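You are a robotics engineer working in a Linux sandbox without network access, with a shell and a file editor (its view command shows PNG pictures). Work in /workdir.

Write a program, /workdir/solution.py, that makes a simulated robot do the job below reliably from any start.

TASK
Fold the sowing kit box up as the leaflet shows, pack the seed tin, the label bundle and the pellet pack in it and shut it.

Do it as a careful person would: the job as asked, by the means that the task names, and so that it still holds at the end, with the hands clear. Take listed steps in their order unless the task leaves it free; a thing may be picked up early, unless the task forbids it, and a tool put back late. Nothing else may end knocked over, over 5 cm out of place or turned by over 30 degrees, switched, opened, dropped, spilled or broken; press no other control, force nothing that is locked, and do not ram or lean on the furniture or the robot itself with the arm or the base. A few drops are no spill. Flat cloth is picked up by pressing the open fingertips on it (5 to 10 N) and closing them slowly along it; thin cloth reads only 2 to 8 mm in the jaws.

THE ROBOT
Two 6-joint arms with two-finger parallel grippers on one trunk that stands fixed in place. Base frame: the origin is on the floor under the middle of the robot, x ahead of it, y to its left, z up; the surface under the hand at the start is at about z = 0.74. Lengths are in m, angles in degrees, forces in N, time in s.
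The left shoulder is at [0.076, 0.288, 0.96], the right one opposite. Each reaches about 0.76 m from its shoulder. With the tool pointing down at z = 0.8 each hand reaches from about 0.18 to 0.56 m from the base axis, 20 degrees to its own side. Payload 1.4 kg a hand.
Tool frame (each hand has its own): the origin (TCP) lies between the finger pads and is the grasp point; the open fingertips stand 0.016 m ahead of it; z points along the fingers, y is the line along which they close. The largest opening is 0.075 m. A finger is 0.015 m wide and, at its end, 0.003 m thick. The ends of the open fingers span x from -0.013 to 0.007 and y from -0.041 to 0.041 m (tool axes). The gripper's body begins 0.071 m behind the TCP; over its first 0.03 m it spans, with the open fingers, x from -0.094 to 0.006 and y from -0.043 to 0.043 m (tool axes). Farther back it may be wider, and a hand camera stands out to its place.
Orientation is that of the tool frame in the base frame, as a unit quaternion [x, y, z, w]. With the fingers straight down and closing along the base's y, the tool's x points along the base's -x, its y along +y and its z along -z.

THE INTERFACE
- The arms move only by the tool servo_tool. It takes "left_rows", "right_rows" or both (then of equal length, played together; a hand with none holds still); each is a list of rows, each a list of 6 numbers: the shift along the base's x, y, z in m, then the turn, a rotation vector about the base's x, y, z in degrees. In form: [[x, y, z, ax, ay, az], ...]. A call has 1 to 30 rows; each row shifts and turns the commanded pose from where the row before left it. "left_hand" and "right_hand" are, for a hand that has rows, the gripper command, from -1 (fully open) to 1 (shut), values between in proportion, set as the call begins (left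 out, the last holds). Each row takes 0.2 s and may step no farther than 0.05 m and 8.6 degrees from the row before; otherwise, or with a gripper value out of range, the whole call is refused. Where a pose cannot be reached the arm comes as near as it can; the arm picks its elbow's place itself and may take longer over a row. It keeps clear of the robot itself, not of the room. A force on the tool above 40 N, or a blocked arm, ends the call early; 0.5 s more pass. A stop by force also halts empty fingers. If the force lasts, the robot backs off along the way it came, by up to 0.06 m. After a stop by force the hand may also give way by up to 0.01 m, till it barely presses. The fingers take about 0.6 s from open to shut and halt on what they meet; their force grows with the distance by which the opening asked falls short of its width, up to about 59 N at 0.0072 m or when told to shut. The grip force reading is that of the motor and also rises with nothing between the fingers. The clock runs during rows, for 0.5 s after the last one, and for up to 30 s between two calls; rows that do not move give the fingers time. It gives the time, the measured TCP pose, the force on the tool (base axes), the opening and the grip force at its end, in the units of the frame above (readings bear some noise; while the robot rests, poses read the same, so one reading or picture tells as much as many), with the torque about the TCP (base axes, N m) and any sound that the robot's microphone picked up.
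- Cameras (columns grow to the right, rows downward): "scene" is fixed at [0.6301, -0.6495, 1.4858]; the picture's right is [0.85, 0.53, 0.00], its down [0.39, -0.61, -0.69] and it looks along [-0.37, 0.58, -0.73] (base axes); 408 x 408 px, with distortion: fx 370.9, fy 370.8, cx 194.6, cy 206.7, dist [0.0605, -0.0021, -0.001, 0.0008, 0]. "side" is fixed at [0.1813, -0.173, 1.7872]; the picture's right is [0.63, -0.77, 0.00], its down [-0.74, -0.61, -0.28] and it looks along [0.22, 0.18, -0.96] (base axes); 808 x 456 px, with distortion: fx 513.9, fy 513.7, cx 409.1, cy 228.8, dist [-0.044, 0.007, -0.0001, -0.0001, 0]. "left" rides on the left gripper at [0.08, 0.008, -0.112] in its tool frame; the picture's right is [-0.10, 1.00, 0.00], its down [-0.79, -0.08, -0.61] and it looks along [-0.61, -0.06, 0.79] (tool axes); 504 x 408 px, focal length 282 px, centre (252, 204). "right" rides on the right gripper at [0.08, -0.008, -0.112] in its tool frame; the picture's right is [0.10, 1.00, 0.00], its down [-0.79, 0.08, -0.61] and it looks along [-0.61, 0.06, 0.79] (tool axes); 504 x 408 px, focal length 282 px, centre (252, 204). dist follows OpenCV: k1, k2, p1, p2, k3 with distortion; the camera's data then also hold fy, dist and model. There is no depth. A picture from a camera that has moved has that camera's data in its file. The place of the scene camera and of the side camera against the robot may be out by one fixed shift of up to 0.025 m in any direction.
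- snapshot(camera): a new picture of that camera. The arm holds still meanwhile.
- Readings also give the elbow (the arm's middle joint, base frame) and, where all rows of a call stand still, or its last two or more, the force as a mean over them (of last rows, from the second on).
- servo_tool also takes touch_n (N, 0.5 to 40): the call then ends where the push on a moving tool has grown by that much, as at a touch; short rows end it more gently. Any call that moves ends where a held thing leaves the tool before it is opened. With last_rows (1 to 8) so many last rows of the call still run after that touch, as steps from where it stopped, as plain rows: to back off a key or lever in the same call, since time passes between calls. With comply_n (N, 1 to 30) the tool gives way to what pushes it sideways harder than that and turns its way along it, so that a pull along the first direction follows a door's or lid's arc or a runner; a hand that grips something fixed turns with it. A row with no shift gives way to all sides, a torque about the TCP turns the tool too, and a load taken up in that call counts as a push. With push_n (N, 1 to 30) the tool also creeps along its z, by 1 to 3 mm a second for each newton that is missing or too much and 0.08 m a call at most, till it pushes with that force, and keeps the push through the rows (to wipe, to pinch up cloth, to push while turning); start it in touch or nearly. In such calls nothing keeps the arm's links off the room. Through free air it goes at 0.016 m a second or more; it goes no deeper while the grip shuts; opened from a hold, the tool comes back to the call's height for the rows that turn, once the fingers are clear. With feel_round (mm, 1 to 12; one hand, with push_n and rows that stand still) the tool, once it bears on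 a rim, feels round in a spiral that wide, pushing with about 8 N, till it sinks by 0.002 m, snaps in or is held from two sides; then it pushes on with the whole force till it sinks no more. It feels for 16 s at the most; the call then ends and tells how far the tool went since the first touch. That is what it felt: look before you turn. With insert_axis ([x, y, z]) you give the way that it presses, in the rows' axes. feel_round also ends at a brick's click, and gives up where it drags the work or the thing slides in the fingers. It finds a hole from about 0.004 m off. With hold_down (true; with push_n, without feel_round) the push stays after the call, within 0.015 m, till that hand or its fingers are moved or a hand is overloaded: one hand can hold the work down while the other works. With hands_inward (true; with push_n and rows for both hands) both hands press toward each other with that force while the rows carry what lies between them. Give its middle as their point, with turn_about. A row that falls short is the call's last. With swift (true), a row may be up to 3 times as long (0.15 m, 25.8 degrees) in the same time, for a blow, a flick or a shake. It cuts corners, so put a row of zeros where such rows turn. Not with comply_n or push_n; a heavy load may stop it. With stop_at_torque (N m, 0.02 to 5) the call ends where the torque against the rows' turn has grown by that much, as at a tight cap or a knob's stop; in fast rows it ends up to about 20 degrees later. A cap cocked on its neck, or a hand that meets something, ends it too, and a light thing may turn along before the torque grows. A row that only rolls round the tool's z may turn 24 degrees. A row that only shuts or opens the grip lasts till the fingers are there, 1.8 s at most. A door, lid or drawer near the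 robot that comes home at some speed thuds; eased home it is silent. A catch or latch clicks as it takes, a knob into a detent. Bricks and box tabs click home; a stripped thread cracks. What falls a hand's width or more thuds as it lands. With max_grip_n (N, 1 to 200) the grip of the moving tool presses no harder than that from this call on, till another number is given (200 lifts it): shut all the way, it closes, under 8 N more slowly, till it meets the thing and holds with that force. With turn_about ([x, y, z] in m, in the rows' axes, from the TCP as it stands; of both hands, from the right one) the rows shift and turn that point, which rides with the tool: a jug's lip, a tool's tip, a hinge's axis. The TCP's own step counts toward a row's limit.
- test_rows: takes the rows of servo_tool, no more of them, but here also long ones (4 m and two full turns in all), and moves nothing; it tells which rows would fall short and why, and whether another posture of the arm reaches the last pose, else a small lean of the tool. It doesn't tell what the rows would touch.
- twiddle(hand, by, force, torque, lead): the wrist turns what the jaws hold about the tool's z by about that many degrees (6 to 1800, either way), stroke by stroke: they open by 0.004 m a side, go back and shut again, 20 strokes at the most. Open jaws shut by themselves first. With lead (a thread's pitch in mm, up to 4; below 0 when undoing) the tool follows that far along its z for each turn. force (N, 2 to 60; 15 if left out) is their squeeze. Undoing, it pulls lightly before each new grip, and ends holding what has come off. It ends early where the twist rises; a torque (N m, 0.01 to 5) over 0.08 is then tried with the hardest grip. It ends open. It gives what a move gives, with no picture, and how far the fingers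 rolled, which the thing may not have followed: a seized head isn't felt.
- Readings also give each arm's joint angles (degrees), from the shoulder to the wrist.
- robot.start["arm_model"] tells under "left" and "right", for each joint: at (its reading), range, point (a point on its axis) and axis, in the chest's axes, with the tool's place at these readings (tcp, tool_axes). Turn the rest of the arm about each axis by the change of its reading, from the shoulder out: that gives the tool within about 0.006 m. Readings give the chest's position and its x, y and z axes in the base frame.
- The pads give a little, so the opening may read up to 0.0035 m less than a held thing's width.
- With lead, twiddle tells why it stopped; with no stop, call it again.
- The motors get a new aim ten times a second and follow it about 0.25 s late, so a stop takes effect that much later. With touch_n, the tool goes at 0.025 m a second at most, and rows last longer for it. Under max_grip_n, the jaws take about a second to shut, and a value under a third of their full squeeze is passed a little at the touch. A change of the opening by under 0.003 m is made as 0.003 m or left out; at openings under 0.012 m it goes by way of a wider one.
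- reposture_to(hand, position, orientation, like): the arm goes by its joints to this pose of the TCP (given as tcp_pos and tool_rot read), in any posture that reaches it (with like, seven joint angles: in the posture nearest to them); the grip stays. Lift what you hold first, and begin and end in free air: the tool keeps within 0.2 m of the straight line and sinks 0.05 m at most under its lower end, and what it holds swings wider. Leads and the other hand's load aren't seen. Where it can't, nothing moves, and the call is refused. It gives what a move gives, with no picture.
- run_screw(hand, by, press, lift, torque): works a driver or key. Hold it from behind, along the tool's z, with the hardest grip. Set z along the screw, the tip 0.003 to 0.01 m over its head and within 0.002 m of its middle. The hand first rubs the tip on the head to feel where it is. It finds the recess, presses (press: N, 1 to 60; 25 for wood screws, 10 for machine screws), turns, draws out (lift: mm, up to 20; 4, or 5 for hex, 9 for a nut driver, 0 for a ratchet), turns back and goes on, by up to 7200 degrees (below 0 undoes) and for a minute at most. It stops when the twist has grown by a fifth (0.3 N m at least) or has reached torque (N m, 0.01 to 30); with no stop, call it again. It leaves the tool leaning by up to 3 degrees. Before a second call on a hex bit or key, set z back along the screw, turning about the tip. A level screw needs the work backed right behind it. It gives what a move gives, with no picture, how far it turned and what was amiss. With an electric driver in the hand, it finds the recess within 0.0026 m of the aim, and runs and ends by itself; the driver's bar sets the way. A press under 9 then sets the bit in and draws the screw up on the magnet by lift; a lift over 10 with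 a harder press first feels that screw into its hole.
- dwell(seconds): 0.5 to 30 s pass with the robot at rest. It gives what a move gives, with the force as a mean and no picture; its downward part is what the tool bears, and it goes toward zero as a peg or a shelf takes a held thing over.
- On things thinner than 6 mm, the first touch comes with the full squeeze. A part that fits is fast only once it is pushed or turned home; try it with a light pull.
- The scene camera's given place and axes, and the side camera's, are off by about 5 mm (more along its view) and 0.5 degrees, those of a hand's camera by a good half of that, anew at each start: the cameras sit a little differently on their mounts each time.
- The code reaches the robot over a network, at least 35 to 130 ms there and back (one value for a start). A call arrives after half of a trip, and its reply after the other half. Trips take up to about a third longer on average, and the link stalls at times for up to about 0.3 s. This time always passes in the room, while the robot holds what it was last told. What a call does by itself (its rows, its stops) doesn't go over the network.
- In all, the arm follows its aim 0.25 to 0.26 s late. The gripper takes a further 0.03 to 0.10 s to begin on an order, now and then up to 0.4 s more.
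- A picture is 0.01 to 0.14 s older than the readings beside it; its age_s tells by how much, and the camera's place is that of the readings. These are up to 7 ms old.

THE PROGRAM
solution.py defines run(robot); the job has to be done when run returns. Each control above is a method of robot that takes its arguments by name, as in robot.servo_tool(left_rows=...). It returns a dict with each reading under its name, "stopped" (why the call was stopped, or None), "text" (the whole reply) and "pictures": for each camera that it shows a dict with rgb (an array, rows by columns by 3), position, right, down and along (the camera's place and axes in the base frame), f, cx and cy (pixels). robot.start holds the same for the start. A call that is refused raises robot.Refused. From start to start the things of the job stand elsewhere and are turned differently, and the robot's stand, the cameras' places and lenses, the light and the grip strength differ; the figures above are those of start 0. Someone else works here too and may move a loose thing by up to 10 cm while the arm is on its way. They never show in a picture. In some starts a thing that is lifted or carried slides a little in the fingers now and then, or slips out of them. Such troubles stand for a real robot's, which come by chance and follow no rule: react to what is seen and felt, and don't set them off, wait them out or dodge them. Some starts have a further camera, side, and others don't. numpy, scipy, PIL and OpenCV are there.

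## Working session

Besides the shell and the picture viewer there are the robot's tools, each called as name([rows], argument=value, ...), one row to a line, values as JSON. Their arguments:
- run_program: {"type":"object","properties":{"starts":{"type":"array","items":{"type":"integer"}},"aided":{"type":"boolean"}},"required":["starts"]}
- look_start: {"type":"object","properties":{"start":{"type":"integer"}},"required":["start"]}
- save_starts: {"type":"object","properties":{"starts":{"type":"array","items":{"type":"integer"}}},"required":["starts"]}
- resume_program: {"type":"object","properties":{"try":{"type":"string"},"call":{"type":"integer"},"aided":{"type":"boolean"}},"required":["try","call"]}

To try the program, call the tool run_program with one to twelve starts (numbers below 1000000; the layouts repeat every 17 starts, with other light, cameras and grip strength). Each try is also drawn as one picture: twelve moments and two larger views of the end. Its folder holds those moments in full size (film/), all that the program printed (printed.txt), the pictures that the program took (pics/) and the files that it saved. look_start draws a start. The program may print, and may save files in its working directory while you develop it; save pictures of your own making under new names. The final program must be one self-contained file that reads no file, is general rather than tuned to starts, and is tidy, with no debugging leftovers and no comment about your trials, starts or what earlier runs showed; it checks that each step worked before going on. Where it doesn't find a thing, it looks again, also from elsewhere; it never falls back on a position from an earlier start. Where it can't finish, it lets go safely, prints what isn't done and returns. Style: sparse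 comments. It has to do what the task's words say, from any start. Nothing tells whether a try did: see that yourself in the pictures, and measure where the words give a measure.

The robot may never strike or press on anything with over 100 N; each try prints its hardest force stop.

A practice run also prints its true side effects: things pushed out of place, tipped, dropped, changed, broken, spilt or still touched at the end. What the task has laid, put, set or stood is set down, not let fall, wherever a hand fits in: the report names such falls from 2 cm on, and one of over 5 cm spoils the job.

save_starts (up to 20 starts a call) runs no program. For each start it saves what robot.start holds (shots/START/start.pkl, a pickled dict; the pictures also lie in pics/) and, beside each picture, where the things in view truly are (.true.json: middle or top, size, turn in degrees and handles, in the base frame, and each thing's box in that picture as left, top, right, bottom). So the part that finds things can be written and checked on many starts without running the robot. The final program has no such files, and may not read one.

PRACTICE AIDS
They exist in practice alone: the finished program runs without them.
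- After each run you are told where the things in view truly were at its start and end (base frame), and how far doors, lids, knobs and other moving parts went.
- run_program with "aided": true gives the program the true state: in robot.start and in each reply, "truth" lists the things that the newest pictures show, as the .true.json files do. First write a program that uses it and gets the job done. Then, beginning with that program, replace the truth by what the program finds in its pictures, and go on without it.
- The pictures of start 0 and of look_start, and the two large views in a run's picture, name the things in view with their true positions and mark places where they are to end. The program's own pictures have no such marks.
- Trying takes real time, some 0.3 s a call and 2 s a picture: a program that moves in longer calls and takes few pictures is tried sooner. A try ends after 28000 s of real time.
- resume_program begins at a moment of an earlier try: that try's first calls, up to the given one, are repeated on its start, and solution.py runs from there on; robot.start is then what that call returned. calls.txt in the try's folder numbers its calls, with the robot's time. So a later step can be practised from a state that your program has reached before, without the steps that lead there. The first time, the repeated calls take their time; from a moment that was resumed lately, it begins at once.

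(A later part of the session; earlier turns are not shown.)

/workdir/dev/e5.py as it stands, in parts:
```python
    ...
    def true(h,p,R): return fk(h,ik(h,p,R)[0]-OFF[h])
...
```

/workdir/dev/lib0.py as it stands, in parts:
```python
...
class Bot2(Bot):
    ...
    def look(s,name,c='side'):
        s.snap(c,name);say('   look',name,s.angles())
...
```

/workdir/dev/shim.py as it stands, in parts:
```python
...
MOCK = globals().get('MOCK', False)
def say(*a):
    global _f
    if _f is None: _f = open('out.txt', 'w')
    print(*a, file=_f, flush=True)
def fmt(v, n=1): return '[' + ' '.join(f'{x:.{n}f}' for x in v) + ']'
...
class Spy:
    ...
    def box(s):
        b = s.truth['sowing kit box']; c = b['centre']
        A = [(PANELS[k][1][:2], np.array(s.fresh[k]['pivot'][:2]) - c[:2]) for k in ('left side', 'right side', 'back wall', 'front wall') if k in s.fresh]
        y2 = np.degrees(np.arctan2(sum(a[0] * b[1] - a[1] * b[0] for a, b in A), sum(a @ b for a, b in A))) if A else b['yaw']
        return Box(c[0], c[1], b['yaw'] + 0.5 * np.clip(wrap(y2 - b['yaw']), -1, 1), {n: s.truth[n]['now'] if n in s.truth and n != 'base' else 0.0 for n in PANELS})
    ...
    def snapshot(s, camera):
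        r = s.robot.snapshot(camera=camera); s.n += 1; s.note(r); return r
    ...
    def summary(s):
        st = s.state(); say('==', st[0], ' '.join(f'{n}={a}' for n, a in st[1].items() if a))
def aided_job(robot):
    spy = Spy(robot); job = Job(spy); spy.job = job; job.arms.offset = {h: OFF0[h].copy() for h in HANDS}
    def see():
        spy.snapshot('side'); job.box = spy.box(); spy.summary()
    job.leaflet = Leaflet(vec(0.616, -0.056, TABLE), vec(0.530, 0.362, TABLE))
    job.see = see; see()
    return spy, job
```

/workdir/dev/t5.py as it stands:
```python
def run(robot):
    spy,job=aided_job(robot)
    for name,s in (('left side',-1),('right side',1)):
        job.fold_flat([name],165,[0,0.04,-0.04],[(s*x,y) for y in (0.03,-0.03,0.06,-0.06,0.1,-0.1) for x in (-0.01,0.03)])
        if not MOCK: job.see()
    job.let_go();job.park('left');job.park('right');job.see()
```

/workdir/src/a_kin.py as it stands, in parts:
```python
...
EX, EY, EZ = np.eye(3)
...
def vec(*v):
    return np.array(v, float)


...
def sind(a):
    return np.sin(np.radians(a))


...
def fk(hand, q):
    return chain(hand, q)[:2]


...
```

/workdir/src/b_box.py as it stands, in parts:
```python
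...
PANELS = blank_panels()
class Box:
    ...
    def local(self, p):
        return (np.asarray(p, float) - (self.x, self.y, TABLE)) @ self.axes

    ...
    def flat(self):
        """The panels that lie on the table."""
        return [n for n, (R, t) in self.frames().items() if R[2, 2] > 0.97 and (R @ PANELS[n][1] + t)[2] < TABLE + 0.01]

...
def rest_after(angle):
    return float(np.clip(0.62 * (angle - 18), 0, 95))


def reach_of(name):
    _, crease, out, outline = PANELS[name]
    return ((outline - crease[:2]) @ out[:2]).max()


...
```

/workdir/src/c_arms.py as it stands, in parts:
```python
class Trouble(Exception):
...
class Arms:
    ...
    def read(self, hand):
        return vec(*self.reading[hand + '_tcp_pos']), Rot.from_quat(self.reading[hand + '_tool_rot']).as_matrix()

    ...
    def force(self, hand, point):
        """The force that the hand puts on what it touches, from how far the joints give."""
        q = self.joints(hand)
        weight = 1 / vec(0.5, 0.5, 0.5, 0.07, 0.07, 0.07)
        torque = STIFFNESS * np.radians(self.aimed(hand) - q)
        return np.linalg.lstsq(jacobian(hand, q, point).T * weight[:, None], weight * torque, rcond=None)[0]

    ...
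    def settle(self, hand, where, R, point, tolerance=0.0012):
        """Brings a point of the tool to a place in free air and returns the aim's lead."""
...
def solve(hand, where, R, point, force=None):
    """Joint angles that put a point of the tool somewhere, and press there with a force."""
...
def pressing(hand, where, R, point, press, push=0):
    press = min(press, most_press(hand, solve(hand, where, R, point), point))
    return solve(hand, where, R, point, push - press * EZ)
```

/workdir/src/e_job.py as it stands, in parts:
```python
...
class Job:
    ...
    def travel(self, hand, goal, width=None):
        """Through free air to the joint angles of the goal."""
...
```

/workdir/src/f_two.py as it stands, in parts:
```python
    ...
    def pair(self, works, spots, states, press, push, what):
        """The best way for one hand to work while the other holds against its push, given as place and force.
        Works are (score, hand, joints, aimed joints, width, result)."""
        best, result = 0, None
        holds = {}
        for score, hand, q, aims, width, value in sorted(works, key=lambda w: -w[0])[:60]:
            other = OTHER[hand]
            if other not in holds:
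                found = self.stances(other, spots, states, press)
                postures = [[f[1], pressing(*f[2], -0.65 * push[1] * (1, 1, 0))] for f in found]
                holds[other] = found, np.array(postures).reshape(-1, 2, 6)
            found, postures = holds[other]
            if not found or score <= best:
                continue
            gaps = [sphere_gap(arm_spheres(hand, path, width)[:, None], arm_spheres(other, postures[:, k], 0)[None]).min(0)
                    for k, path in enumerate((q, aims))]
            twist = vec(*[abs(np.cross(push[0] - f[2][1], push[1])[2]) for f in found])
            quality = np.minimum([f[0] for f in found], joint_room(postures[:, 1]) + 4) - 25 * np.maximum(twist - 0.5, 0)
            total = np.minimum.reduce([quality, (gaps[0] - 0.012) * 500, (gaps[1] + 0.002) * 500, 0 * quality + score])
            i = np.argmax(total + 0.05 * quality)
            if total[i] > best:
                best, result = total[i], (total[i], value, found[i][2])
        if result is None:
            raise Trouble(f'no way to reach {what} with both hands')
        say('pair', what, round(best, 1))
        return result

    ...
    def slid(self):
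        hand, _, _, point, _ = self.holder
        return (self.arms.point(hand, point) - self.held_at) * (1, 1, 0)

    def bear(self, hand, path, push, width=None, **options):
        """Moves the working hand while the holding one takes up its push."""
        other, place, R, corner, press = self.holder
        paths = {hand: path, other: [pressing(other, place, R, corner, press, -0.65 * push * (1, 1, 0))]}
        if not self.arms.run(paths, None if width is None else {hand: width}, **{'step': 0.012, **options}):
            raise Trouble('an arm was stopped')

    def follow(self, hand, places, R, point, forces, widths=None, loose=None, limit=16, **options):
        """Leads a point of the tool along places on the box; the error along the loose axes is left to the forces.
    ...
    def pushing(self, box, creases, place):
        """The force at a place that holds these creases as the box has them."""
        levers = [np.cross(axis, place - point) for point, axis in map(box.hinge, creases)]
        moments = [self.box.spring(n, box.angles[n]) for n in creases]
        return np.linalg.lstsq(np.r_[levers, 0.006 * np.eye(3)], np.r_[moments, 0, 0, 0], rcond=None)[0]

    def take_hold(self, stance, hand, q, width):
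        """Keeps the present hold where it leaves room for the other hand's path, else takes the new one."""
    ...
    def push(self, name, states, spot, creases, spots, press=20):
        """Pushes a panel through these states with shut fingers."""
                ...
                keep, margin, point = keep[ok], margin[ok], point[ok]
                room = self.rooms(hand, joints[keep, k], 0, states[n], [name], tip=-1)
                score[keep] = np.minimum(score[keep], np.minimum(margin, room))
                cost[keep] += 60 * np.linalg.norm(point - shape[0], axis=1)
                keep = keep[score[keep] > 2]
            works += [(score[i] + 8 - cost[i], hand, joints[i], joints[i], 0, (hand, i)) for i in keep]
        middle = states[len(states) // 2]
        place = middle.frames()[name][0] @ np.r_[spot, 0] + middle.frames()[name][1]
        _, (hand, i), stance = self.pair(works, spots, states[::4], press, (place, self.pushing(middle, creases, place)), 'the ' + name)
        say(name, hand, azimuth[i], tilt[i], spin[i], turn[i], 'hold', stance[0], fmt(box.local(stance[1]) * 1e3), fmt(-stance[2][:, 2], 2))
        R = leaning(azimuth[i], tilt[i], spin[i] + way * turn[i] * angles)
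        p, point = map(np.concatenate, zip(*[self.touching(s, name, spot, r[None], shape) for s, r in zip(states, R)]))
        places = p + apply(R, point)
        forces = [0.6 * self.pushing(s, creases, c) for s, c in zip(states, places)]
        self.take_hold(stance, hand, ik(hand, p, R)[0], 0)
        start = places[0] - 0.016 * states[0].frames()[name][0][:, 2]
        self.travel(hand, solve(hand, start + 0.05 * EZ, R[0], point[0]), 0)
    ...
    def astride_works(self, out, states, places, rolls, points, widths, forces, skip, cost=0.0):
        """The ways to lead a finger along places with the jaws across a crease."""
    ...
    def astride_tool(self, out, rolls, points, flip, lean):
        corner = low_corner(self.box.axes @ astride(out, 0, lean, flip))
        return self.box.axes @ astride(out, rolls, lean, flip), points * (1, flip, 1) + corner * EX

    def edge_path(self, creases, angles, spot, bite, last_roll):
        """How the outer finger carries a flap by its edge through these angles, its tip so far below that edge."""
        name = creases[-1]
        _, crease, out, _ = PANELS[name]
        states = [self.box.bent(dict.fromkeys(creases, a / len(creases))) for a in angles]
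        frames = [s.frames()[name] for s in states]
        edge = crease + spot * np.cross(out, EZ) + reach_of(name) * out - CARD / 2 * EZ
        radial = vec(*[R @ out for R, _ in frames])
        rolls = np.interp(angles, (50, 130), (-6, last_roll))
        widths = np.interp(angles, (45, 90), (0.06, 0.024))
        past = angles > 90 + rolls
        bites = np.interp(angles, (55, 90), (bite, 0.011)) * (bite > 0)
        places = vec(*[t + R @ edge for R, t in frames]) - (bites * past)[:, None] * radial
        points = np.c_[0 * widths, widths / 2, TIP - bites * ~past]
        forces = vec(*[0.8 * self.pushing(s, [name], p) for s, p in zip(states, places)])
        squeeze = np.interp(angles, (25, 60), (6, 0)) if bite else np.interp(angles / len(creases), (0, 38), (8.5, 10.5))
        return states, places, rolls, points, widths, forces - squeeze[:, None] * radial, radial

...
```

View /workdir/start0/pics/000_scene.png

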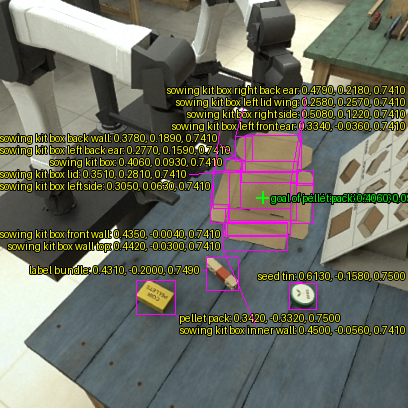

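```bash
cd /workdir; ./oe | head -90; ls pics | head -80; cat dev/dry.py
```

```text
== box 406 93 16.3
pair the left side 16.3
pair the left side 15.1
pair the left side 15.6
left side right 1 10 0 -25 hold left [10.0 60.0 3.0] [0.19 0.64 0.74]
#2 R[-172 -445 243] w75 f[0 1 0]
#3 L[5 59 78] w0 f[0 1 0]
#4 L[6 59 14] w0 f[0 -1 -1]
#5 L[4 63 3] w0 f[0 0 -3]  box 406 93 16.2
#6 L[5 65 -1] w0 f[1 2 -18]
#7 R[-99 -12 74] w60 f[1 2 1]
#8 R[-109 5 65] w60 f[0 0 0]
#9 L[5 65 -1] w0 f[0 2 -17] R[-109 6 19] w60 f[1 0 0]
#10 R[-108 6 12] w60 f[0 0 -1]
#11 L[5 65 -1] w0 f[0 2 -18] R[-110 4 6] w60 f[1 2 -5]
#12 L[-1 65 -2] w0 f[-4 3 -17] R[-94 2 8] w61 f[10 2 -1]
#13 L[-1 65 -2] w0 f[-6 2 -17] R[-93 4 8] w61 f[8 0 0] LS=1 box 406 93 16.7 | err [0 0 -1] slid [-6 0 0] ff [8.5 0 0.0] felt [8.2 0.1 -0.3]
#14 L[-1 65 -2] w0 f[-6 0 -17] R[-93 3 8] w61 f[11 2 1] LS=2 | err [-1 0 1] slid [-6 0 0] ff [8.7 0 -0.1] felt [8.3 -0.1 0.1]
#15 L[-1 66 -2] w0 f[-5 2 -16] R[-93 4 11] w61 f[7 -2 2] LS=5 box 407 93 16.8 | err [-1 1 4] slid [-6 0 0] ff [9.1 0 -0.4] felt [8.4 -0.3 1.5]
#16 L[-1 66 -2] w0 f[-6 1 -18] R[-92 3 15] w61 f[9 0 2] LS=10 box 407 93 17.0 | err [0 1 6] slid [-6 0 0] ff [9.5 0 -0.8] felt [8.7 -0.3 3.1]
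#17 L[-1 66 -2] w0 f[-5 1 -17] R[-90 3 22] w61 f[8 1 2] LS=18 box 409 93 18.0 | err [-1 3 5] slid [-5 0 0] ff [10 0 -1.3] felt [9.1 -0.1 3.6]
#18 L[-1 65 -2] w0 f[-5 2 -17] R[-16 15 68] w60 f[0 -1 0] LS=3 box 409 94 18.0 | err [-75 -14 -28] slid [-5 0 0] ff [10.3 0 -2.4] felt [0.9 -0.2 -0.3]
#19 L[4 64 -1] w0 f[0 0 -18] R[-111 9 60] w60 f[-1 -1 0]
#20 L[4 65 -1] w0 f[0 0 -17] R[-111 10 19] w60 f[0 0 -1]
#21 R[-111 9 13] w60 f[0 -1 0]
#22 L[4 64 -1] w0 f[1 2 -17] R[-113 7 6] w60 f[0 1 -4]
#23 L[-1 65 -2] w0 f[-5 2 -16] R[-94 5 8] w61 f[9 0 -1]
#24 L[-1 65 -2] w0 f[-5 1 -16] R[-93 5 9] w61 f[8 1 1] LS=5 | err [-1 0 -2] slid [-5 0 0] ff [8.5 0 0.0] felt [8.1 0.6 -0.8]
#25 L[-1 65 -2] w0 f[-5 1 -18] R[-93 4 9] w61 f[12 2 0] LS=6 | err [0 0 0] slid [-4 0 0] ff [8.7 0 -0.1] felt [8.3 0.3 -0.6]
#26 L[-2 65 -2] w0 f[-5 1 -16] R[-94 5 11] w61 f[10 0 0] LS=8 box 410 94 18.1 | err [-1 1 4] slid [-5 0 0] ff [9.1 0 -0.4] felt [8.7 0.1 0.8]
#27 L[-2 65 -2] w0 f[-6 1 -18] R[-92 4 15] w61 f[9 0 1] LS=13 | err [0 1 6] slid [-5 0 0] ff [9.5 0 -0.8] felt [9.1 0.2 2.1]
#28 L[-2 65 -2] w0 f[-5 1 -17] R[-90 4 23] w61 f[9 0 0] LS=22 box 410 94 18.2 | err [-1 1 4] slid [-5 0 0] ff [10 0 -1.3] felt [9.3 0.1 2.5]
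#29 L[-2 65 -2] w0 f[-7 1 -17] R[-87 4 28] w61 f[9 0 1] LS=30 | err [-1 2 4] slid [-5 0 0] ff [10.3 0 -2.4] felt [9.4 0.2 2.1]
#30 L[-2 65 -2] w0 f[-6 0 -17] R[-84 4 34] w61 f[9 0 -1] LS=38 | err [-1 1 3] slid [-5 0 0] ff [10.3 0 -3.7] felt [9.5 0.5 1.0]
#31 L[-2 65 -2] w0 f[-6 1 -17] R[-79 4 40] w61 f[11 3 -2] LS=48 | err [-5 1 -2] slid [-4 0 0] ff [10.3 0 -3.8] felt [9.3 0.5 -0.3]
#32 L[-2 65 -2] w0 f[-5 1 -19] R[-46 5 54] w60 f[6 2 1] LS=96 | err [-40 -2 -12] slid [-5 0 0] ff [10.3 0 -3.8] felt [4.8 1.4 -2.0]
#33 L[4 64 -1] w0 f[0 1 -18] R[-113 9 51] w60 f[-1 -1 1] LS=47
#34 L[4 64 -1] w0 f[-1 1 -17] R[-110 12 21] w60 f[0 0 -1]
#35 R[-110 11 16] w60 f[-1 0 -1]
#36 R[-110 11 13] w60 f[0 0 0]
#37 L[4 64 -1] w0 f[0 0 -18] R[-111 9 5] w60 f[-1 0 -5]
#38 L[0 65 -2] w0 f[-4 2 -17] R[-68 11 13] w60 f[-1 -1 0] LS=58
#39 L[0 65 -2] w0 f[-3 2 -18] R[-52 12 15] w60 f[6 3 0] LS=80 | err [-16 -1 -4] slid [-2 -1 0] ff [5.9 0 -1.3] felt [3.4 0.4 -1.3]
#40 L[4 65 -1] w0 f[-1 0 -18] R[-110 8 15] w60 f[-1 -1 0] LS=47
#41 L[4 65 -1] w0 f[0 1 -18] R[-110 10 17] w60 f[0 0 0]
#42 R[-107 12 17] w60 f[0 1 -2]
#43 R[-109 11 13] w60 f[0 0 1]
#44 L[4 65 -1] w0 f[-1 1 -18] R[-112 9 6] w60 f[0 1 -4]
#45 L[0 65 -1] w0 f[-3 0 -18] R[-69 11 14] w60 f[3 1 -1] LS=57
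#46 L[1 65 -1] w0 f[-4 0 -17] R[-52 11 17] w60 f[4 1 0] LS=79 | err [-17 0 -5] slid [-2 -1 0] ff [5.9 0 -1.3] felt [3.1 0.3 -1.5]
#47 L[4 65 -1] w0 f[0 0 -18] R[-110 9 17] w60 f[-2 -3 1] LS=47
#48 L[4 65 -1] w0 f[0 0 -18] R[-110 9 17] w60 f[0 0 0]
#49 R[-109 11 17] w60 f[-1 -1 -1]
#50 R[-108 11 13] w60 f[1 0 0]
#51 L[4 65 -1] w0 f[0 0 -17] R[-111 9 6] w60 f[0 0 -4]
#52 L[1 65 -2] w0 f[-3 0 -18] R[-69 11 14] w60 f[3 0 0] LS=57
#53 L[0 65 -2] w0 f[-4 2 -17] R[-52 12 16] w60 f[6 1 -1] LS=80 | err [-18 -1 -4] slid [-3 0 0] ff [5.9 0 -1.3] felt [3.2 0.3 -1.2]
#54 L[4 65 -1] w0 f[-1 0 -18] R[-111 8 17] w60 f[-2 -1 1] LS=47
#55 L[4 65 -1] w0 f[1 1 -18] R[-111 9 17] w60 f[1 1 -1]
#56 R[-109 10 16] w60 f[0 0 0]
#57 R[-109 10 14] w60 f[0 0 0]
#58 L[4 65 -1] w0 f[0 0 -18] R[-112 8 5] w60 f[2 1 -4]
#59 L[0 65 -2] w0 f[-3 0 -19] R[-70 12 14] w60 f[2 1 0] LS=57
#60 L[0 65 -2] w0 f[-3 1 -18] R[-53 12 18] w60 f[6 3 0] LS=80 | err [-17 -1 -5] slid [-3 0 0] ff [5.9 0 -1.3] felt [3.2 0.4 -1.5]
#61 L[4 65 -1] w0 f[-2 -1 -18] R[-111 10 18] w60 f[-2 0 0] LS=47
m.png
m1.png
m2.png
import sys,pickle,json,glob,os
import numpy as np
from scipy.spatial.transform import Rotation as Rot
src=open('/workdir/solution.py').read()
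s=int(sys.argv[1]) if len(sys.argv)>1 else 0
seen=set()
class Mock:
    class Refused(Exception): pass
    def __init__(m):
        m.start=pickle.load(open(f'/workdir/shots/{s}/start.pkl','rb'));th={}
        for f in glob.glob(f'/workdir/shots/{s}/pics/*.true.json'):
            for t in json.load(open(f))['things']: th[t['name']]=t
        m.start['truth']=list(th.values());m.r={k:v for k,v in m.start.items()};m.n=0
        m.aim={h:(np.array(m.r[h+'_tcp_pos']),Rot.from_quat(m.r[h+'_tool_rot']).as_matrix()) for h in('left','right')}
    def servo_tool(m,**k):
        m.n+=1;r=dict(m.r)
        for h in('left','right'):
            if h+'_rows' not in k: continue
            if h+'_hand' in k: r[h+'_width']=max((1-k[h+'_hand'])/2*0.075,0.0) if k[h+'_hand']<1 or k.get('max_grip_n',200)==200 else 0.003
            p,R=m.aim[h]
            for row in k[h+'_rows']:
                assert np.linalg.norm(row[:3])<=0.05 and np.linalg.norm(row[3:])<=8.6
                p=p+row[:3];R=Rot.from_rotvec(row[3:],degrees=True).as_matrix()@R
                q,mg=G['ik'](h,p,R)
                if mg<0 and (m.n,h) not in seen: seen.add((m.n,h));print('row out of reach, call',m.n,h,np.round(q),round(mg,1))
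            m.aim[h]=p,R;off=G['OFF0'][h] if 'OFF0' in G else 0;qa=q+off;qt=qa.copy()
            tips=np.array([[0.0015,sg*(r[h+'_width']/2+0.001),0.016] for sg in(1,-1)]);F=np.zeros(2)
            for it in range(200):
                pp,RR=G['fk'](h,qt);z=(pp+tips@RR.T)[:,2]
                if it==0 and z.min()>0.743: break
                F=np.maximum(F+(0.743-z)*60,0)
                qt=0.5*qt+0.5*(qa+np.degrees(sum(G['jacobian'](h,qt,t)[2]*f for t,f in zip(tips,F))/G['STIFFNESS']))
            pp,RR=G['fk'](h,qt-off);r[h+'_tcp_pos']=list(pp);r[h+'_tool_rot']=list(Rot.from_matrix(RR).as_quat());r[h+'_force']=[0,0,F.sum()]
            r[h+'_grip_force']=10
        m.r=r;return r
    def snapshot(m,camera): m.n+=1;return {'stopped':None,'pictures':{camera:m.start['pictures'][camera]},'truth':m.start['truth']}
    def dwell(m,seconds): m.n+=1;return m.r
os.makedirs('/tmp/dry',exist_ok=True);os.chdir('/tmp/dry')
G={'__name__':'sol','MOCK':True};exec(compile(src,'solution.py','exec'),G);m=Mock();G['run'](m);print('dry ok, calls',m.n)
```

```bash
cd /workdir; grep -n "def " runs/028_start0/solution.py | tail -32; sed -n '/def raise_front/,/^import pickle/p' runs/028_start0/solution.py; sed -n '/^def run/,$p' runs/028_start0/solution.py; cat o; python - <<'E'
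import pickle,json,glob
t=json.load(open('/workdir/shots/0/pics/000_side.true.json'))
for x in t['things'][:8]: print(json.dumps(x)[:420])
E
```

```text
532:        def at(place, R, width, press=0.0, share=1.0):
535:        def anchor():
573:        def on_wall(radius, angle, roll, press=0.0):
591:    def stances(self, hand, spots, states, press):
610:    def pair(self, works, spots, states, press, what):
632:    def hold(self, hand, place, R, point, press):
642:    def let_go(self):
648:    def slid(self):
652:    def follow(self, hand, places, R, point, forces, widths=None, limit=16, **options):
668:    def touching(self, box, name, spot, R, shape):
681:    def pushing(self, box, creases, place):
687:    def take_hold(self, stance, hand, q, width):
698:    def push(self, name, states, spot, creases, spots, press=20):
738:    def fold_ear(self, name, bend, spots):
746:    def right_side(self, name, spots):
751:    def front(self, wall, over):
754:    def astride_works(self, out, states, places, rolls, points, widths, skip):
766:    def raise_front(self, spots):
800:def say(*a):
804:def fmt(v, n=1): return '[' + ' '.join(f'{x:.{n}f}' for x in v) + ']'
807:    def __init__(s, robot):
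809:    def note(s, r):
812:    def box(s):
817:    def state(s):
821:    def servo_tool(s, **k):
836:    def snapshot(s, camera):
838:    def photo(s, camera, name):
841:    def __getattr__(s, k): return getattr(s.robot, k)
842:    def summary(s):
844:def aided_job(robot):
846:    def see():
851:def run(robot):
    def raise_front(self, spots):
        box, arms = self.box, self.arms
        creases = ['front wall', 'wall top', 'inner wall']
        begun = box.angles['wall top'] + box.angles['inner wall']
        knots = vec((0, begun), (5, begun + 8), (14, begun + 16), (25, begun + 22), (38, 48), (52, 52), (66, 58), (78, 68), (86, 84), (88, 100), (88, 120))
        wall, over = (np.interp(np.arange(0, 10.1, 0.5), range(11), k) for k in knots.T)
        slope = wall + over
        states = [self.front(a, b) for a, b in zip(wall, over)]
        width, roll = 0.04, -28
        frames = [s.frames()['inner wall'] for s in states]
        edges = vec(*[t + R @ (0, -0.1778, 0) for R, t in frames])
        depth = np.minimum((edges[:, 2] - TABLE - 0.004) / cosd(roll), 0.014)
        past = slope > 90 + roll
        places = edges + (depth * past)[:, None] * vec(*[R[:, 1] for R, _ in frames])
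        points = np.c_[0 * depth, 0 * depth + width / 2, TIP - depth * ~past]
        works = self.astride_works(-EY, states, places, 0 * slope + roll, points, [width] * len(states), creases)
        (hand, R, point, q, lean), stance = self.pair(works, spots, states[::5], 25, 'the front wall')
        say('front', hand, lean, 'hold', stance[0], fmt(box.local(stance[1]) * 1e3), fmt(-stance[2][:, 2], 2))
        forces = [0.6 * self.pushing(s, creases, c) for s, c in zip(states, places)]
        self.take_hold(stance, hand, q, width)
        start = places[0] - 0.012 * box.axes[:, 1]
        self.travel(hand, solve(hand, start + 0.06 * EZ, R[0], point[0]), width)
        self.settle(hand, start + 0.002 * EZ, R[0], point[0], 0.002)
        self.follow(hand, places, R, point, forces)
        path = [solve(hand, places[k] - 0.01 * frames[k][0][:, 2], R[k], point[k]) for k in range(20, 7, -1)]
        arms.move(hand, path + [solve(hand, places[8] + 0.04 * EZ - 0.02 * box.axes[:, 1], R[8], point[8])], step=0.02)


import pickle
def run(robot):
    spy,job=aided_job(robot)
    if MOCK: job.box=Box(.404,.086,15.1).but(left_side=58,right_side=63,left_front_ear=75,right_front_ear=75,left_back_ear=75,right_back_ear=75)
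    job.ratchet('inner wall',[0,0.02,-0.02],True)
    if not MOCK: job.see()
    spots=[(0,0.04),(0.03,0.04),(-0.03,0.04)]
    for name in ('left side','right side'):
        job.right_side(name,spots+[(0,0.1),(0,0.15),(0,-0.1)])
        if not MOCK: job.see()
    job.raise_front(spots);job.see();spy.photo('right','a');spy.photo('scene','b')
#!/bin/bash
cat $(ls -d /workdir/runs/* | tail -1)/out.txt
{"name": "sowing kit box", "centre": [0.406, 0.093, 0.741], "size": [0.163, 0.153, 0.003], "yaw": 16.0, "tilt": 0, "foot_top_z": [0.74, 0.743], "box": [332, 190, 429, 264]}
{"name": "seed tin", "centre": [0.613, -0.158, 0.75], "size": [0.053, 0.053, 0.02], "yaw": 118.0, "tilt": 0, "foot_top_z": [0.74, 0.76], "box": [523, 199, 550, 226]}
{"name": "sowing kit box inside", "top": [0.406, 0.094, 0.743], "size": [0.136, 0.116], "yaw": 16.0}
{"name": "label bundle", "centre": [0.431, -0.2, 0.749], "size": [0.1, 0.02, 0.018], "yaw": -17.0, "tilt": 0, "foot_top_z": [0.74, 0.758], "box": [481, 274, 519, 307]}
{"name": "pellet pack", "centre": [0.342, -0.332, 0.75], "size": [0.07, 0.045, 0.02], "yaw": -178.0, "tilt": 0, "foot_top_z": [0.74, 0.76]}
{"name": "sowing kit box left side", "centre": [0.305, 0.063, 0.741], "moves": "turns", "axis": [-0.28, 0.96, 0.0], "pivot": [0.328, 0.069, 0.741], "now": -0.0, "shut_open": [90.0, 0.0], "box": [324, 237, 399, 285]}
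{"name": "sowing kit box left back ear", "centre": [0.277, 0.159, 0.741], "handles": [[0.28, 0.181, 0.741]], "moves": "turns", "axis": [0.96, 0.28, 0.0], "pivot": [0.284, 0.133, 0.741], "now": 0.0, "shut_open": [90.0, 0.0], "box": [303, 229, 333, 257]}
{"name": "sowing kit box left front ear", "centre": [0.334, -0.036, 0.741], "handles": [[0.35, -0.055, 0.741]], "moves": "turns", "axis": [-0.96, -0.28, 0.0], "pivot": [0.325, -0.008, 0.741], "now": -0.0, "shut_open": [90.0, 0.0], "box": [391, 265, 425, 291]}
```

```bash
cd /workdir; python - <<'E'
s=open('src/f_two.py').read()
s=s.replace('''        """The best way for one hand to work while the other holds against its push, given as place and force.''','''        """The best way for one hand to work while the other holds against its push.''')
s=s.replace("pressing(*f[2], -0.65 * push[1] * (1, 1, 0))","pressing(*f[2], -0.65 * push * (1, 1, 0))")
s=s.replace("twist = vec(*[abs(np.cross(push[0] - f[2][1], push[1])[2]) for f in found])","twist = np.abs(np.cross(fk(hand, q)[0].mean(0) - [f[2][1] for f in found], push)[:, 2])")
s=s.replace("best, result = total[i], (total[i], value, found[i][2])","best, result = total[i], (value, found[i][2])")
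s=s.replace("[:60]:","[:90]:")
s=s.replace("_, (hand, i), stance = self.pair(works, spots, states[::4], press, (place, self.pushing(middle, creases, place)), 'the ' + name)","(hand, i), stance = self.pair(works, spots, states[::4], press, self.pushing(middle, creases, place), 'the ' + name)")
s=s[:s.index("        squeeze = np.interp(angles, (25, 60)")]
s+='''        squeeze = np.interp(angles, (10, 30, 55), (7.5, 5.5, 0)) if bite else np.interp(angles, (0, 30), (8.5, 9.5))
        return states, places, rolls, points, widths, forces - squeeze[:, None] * radial, radial

    def fold_flat(self, creases, bend, spots, holds):
        """Folds a flap that lies on the table. Friction lifts its edge a little, so that the finger then gets under it."""
        arms, name, count = self.arms, creases[-1], len(creases)
        out, length = PANELS[name][2], reach_of(name)
        works = []
        for spot, last_roll in itertools.product(spots, (-25, -6, 15) if bend > 90 else (-6,)):
            low = self.edge_path(creases, vec(0, 25), spot, 0, last_roll)
            high = self.edge_path(creases, np.linspace(50, bend, 6), spot, 0.008, last_roll)
            path = [low[0] + high[0], *map(np.concatenate, zip(low[1:6], high[1:6]))]
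            found = self.astride_works(out, *path, self.box.flat(), 0.05 * abs(last_roll + 6))
            works += [(*w[:5], (*w[5], spot, last_roll)) for w in found]
        (hand, flip, lean, q, spot, last_roll), stance = self.pair(works, holds, path[0][::2], 19, low[5][0], 'the ' + name)
        say(name, hand, flip, lean, spot, last_roll, 'hold', stance[0], fmt(self.box.local(stance[1]) * 1e3), fmt(-stance[2][:, 2] @ self.box.axes, 2))
        self.take_hold(stance, hand, q, 0.04)
        for attempt in range(9):
            angle = sum(self.box.angles[n] for n in creases)
            if angle > count * rest_after(bend / count) - 9:
                return
            height = length * sind(min(angle, 90))
            bite = min(height - 0.001, 0.011) if height > 0.002 else 0
            goal = bend if bite > 0.007 else min(bend, 52 + 8 * count) if bite else 16 + 12 * count
            angles = np.interp(np.linspace(*np.interp((angle, goal), (0, 45, 180), (0, 6, 17)), 4 + int((goal - angle) / 14)), (0, 6, 17), (0, 45, 180))
            states, places, rolls, points, widths, forces, radial = self.edge_path(creases, angles, spot, bite, last_roll)
            R, point = self.astride_tool(out, rolls, points, flip, lean)
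            outward = self.box.axes @ out
            start = places[0] + self.slid() + 0.008 * outward
            if attempt == 0:
                self.travel(hand, solve(hand, start + 0.06 * EZ, R[0], point[0]), widths[0])
            self.bear(hand, [solve(hand, start + 0.012 * EZ, R[0], point[0])], np.zeros(3), widths[0])
            start += arms.settle(hand, start + 0.006 * EZ, R[0], point[0], 0.002)
            if height < 0.014:
                self.bear(hand, [solve(hand, start, R[0], point[0], -4 * EZ)], np.zeros(3), step=0.006)
                place = np.r_[places[0][:2] + self.slid()[:2], arms.point(hand, point[0])[2]]
                self.bear(hand, [solve(hand, place, R[0], point[0], forces[0] - 3 * EZ - outward)], forces[0], step=0.008)
                places += np.outer(np.interp(angles, (45, 90), (1, 0.5)), arms.point(hand, point[0]) - self.slid() - places[0])
            passed = self.follow(hand, places, R, point, forces, widths, radial * (angles < 60)[:, None], step=0.008 if bite else 0.004)
            if passed == len(angles) and goal > 90:
                back = np.flatnonzero(angles > min(rest_after(bend) - 25, 70))[::-1]
                path = [solve(hand, places[k] + self.slid(), R[k], point[k]) for k in back]
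                here, k = places[back[-1]] + self.slid(), back[-1]
            else:
                here, k = arms.point(hand, point[0]), 0
                path = [solve(hand, here, R[0], point[0])]
                here = np.r_[start[:2] + 0.004 * outward[:2], here[2]]
            self.bear(hand, path + [solve(hand, here + h * EZ, R[k], point[k]) for h in (0, 0.04)], np.zeros(3), max(widths[k], 0.04), step=0.02)
            self.look(creases)
        raise Trouble(f'the {name} did not fold')
'''
open('src/f_two.py','w').write(s)
s=open('dev/shim.py').read()
s=s.replace("    job.see = see; see()","""    def look(names=()):
        if MOCK:
            for n in names: job.box.angles[n] = job.box.angles[n] * 3 + 5 if job.box.angles[n] < 25 else 90
            return
        spy.snapshot('side'); b = spy.box(); job.box.angles.update({n: b.angles[n] for n in names}); spy.summary()
    job.look = look
    job.see = see; see()""")
open('dev/shim.py','w').write(s)
E
./mk dev/t5.py
```

```text
dry ok, calls 135
```

run_program(starts=[0], aided=true)

```text
start 0: the program crashed; ended at 253 s after 170 calls; force stops 0; side effects: kit box is still touched; picture: runs/034_start0/film.png
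truly, at the start (base frame, m): sowing kit box middle [0.406, 0.093, 0.741], turned 16.0 degrees; seed tin middle [0.613, -0.158, 0.75], turned 118.0 degrees; sowing kit box inside top [0.406, 0.094, 0.743], turned 16.0 degrees; label bundle middle [0.431, -0.2, 0.749], turned -17.0 degrees; pellet pack middle [0.342, -0.332, 0.75], turned -178.0 degrees; sowing kit box left side middle [0.305, 0.063, 0.741], turned to -0.0 degrees (shut 90.0, open 0.0); sowing kit box left back ear middle [0.277, 0.159, 0.741], turned to 0.0 degrees (shut 90.0, open 0.0); sowing kit box left front ear middle [0.334, -0.036, 0.741], turned to -0.0 degrees (shut 90.0, open 0.0); sowing kit box back wall middle [0.378, 0.189, 0.741], turned to -0.0 degrees (shut 90.0, open 0.0); sowing kit box front wall middle [0.435, -0.004, 0.741], turned to -0.0 degrees (shut 90.0, open 0.0); sowing kit box wall top middle [0.442, -0.03, 0.741], turned to -0.0 degrees (shut 90.0, open 0.0); sowing kit box inner wall middle [0.45, -0.056, 0.741], turned to 0.0 degrees (shut 90.0, open 0.0); sowing kit box right side middle [0.508, 0.122, 0.741], turned to -0.0 degrees (shut 90.0, open 0.0); sowing kit box left lid wing middle [0.258, 0.257, 0.741], turned to 0.0 degrees (shut 90.0, open 0.0); sowing kit box lid middle [0.351, 0.281, 0.741], turned to 0.0 degrees (shut 90.0, open 0.0); sowing kit box right back ear middle [0.479, 0.218, 0.741], turned to 0.0 degrees (shut 90.0, open 0.0)
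truly, at the end (base frame, m): sowing kit box middle [0.393, 0.088, 0.741], turned 29.0 degrees; seed tin middle [0.613, -0.158, 0.75], turned 118.0 degrees; sowing kit box inside top [0.392, 0.089, 0.743], turned 29.0 degrees; label bundle middle [0.431, -0.2, 0.749], turned -17.0 degrees; pellet pack middle [0.342, -0.332, 0.75], turned -178.0 degrees; sowing kit box right side middle [0.485, 0.139, 0.741], turned to 0.0 degrees (shut 90.0, open 0.0); sowing kit box front wall middle [0.442, 0.0, 0.742], turned to 0.6 degrees (shut 90.0, open 0.0); sowing kit box left side middle [0.319, 0.046, 0.765], turned to 81.9 degrees (shut 90.0, open 0.0); sowing kit box wall top middle [0.456, -0.024, 0.742], turned to -0.0 degrees (shut 90.0, open 0.0); sowing kit box left front ear middle [0.363, -0.046, 0.764], turned to -12.8 degrees (shut 90.0, open 0.0); sowing kit box right back ear middle [0.436, 0.227, 0.742], turned to 0.2 degrees (shut 90.0, open 0.0); sowing kit box inner wall middle [0.469, -0.048, 0.742], turned to -0.0 degrees (shut 90.0, open 0.0); sowing kit box right front ear middle [0.535, 0.05, 0.742], turned to 0.3 degrees (shut 90.0, open 0.0); sowing kit box back wall middle [0.344, 0.176, 0.742], turned to 0.0 degrees (shut 90.0, open 0.0); sowing kit box left back ear middle [0.265, 0.13, 0.764], turned to -12.7 degrees (shut 90.0, open 0.0); leaflet middle [0.672, 0.172, 0.873], turned -79.0 degrees
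truly, parts that move: sowing kit box left side turns from 90 (shut) to 0 (open) degrees: -0 at the start, -0 to 147.8 on the way, 81.9 at the end; sowing kit box left back ear turns from 90 (shut) to 0 (open) degrees: 0 at the start, -30.4 to 0.1 on the way, -12.7 at the end; sowing kit box left front ear turns from 90 (shut) to 0 (open) degrees: -0 at the start, -30.5 to -0 on the way, -12.8 at the end; sowing kit box back wall turns from 90 (shut) to 0 (open) degrees: -0 at the start, -0 to 0.1 on the way, 0 at the end; sowing kit box front wall turns from 90 (shut) to 0 (open) degrees: -0 at the start, -0 to 1 on the way, 0.6 at the end; sowing kit box wall top turns from 90 (shut) to 0 (open) degrees: -0 at the start, -0 to -0 on the way, -0 at the end; sowing kit box inner wall turns from 90 (shut) to 0 (open) degrees: 0 at the start, 0 to 0 on the way, -0 at the end; sowing kit box right side turns from 90 (shut) to 0 (open) degrees: -0 at the start, -0 to 5.5 on the way, 0 at the end
Traceback (most recent call last):
  File "solution.py", line 832, in run
    job.fold_flat([name],165,[0,0.04,-0.04],[(s*x,y) for y in (0.03,-0.03,0.06,-0.06,0.1,-0.1) for x in (-0.01,0.03)])
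    ~~~~~~~~~~~~~^^^^^^^^^^^^^^^^^^^^^^^^^^^^^^^^^^^^^^^^^^^^^^^^^^^^^^^^^^^^^^^^^^^^^^^^^^^^^^^^^^^^^^^^^^^^^^^^^^^^^
  File "solution.py", line 756, in fold_flat
    raise Trouble(f'the {name} did not fold')
<run_path>.Trouble: the right side did not fold
```

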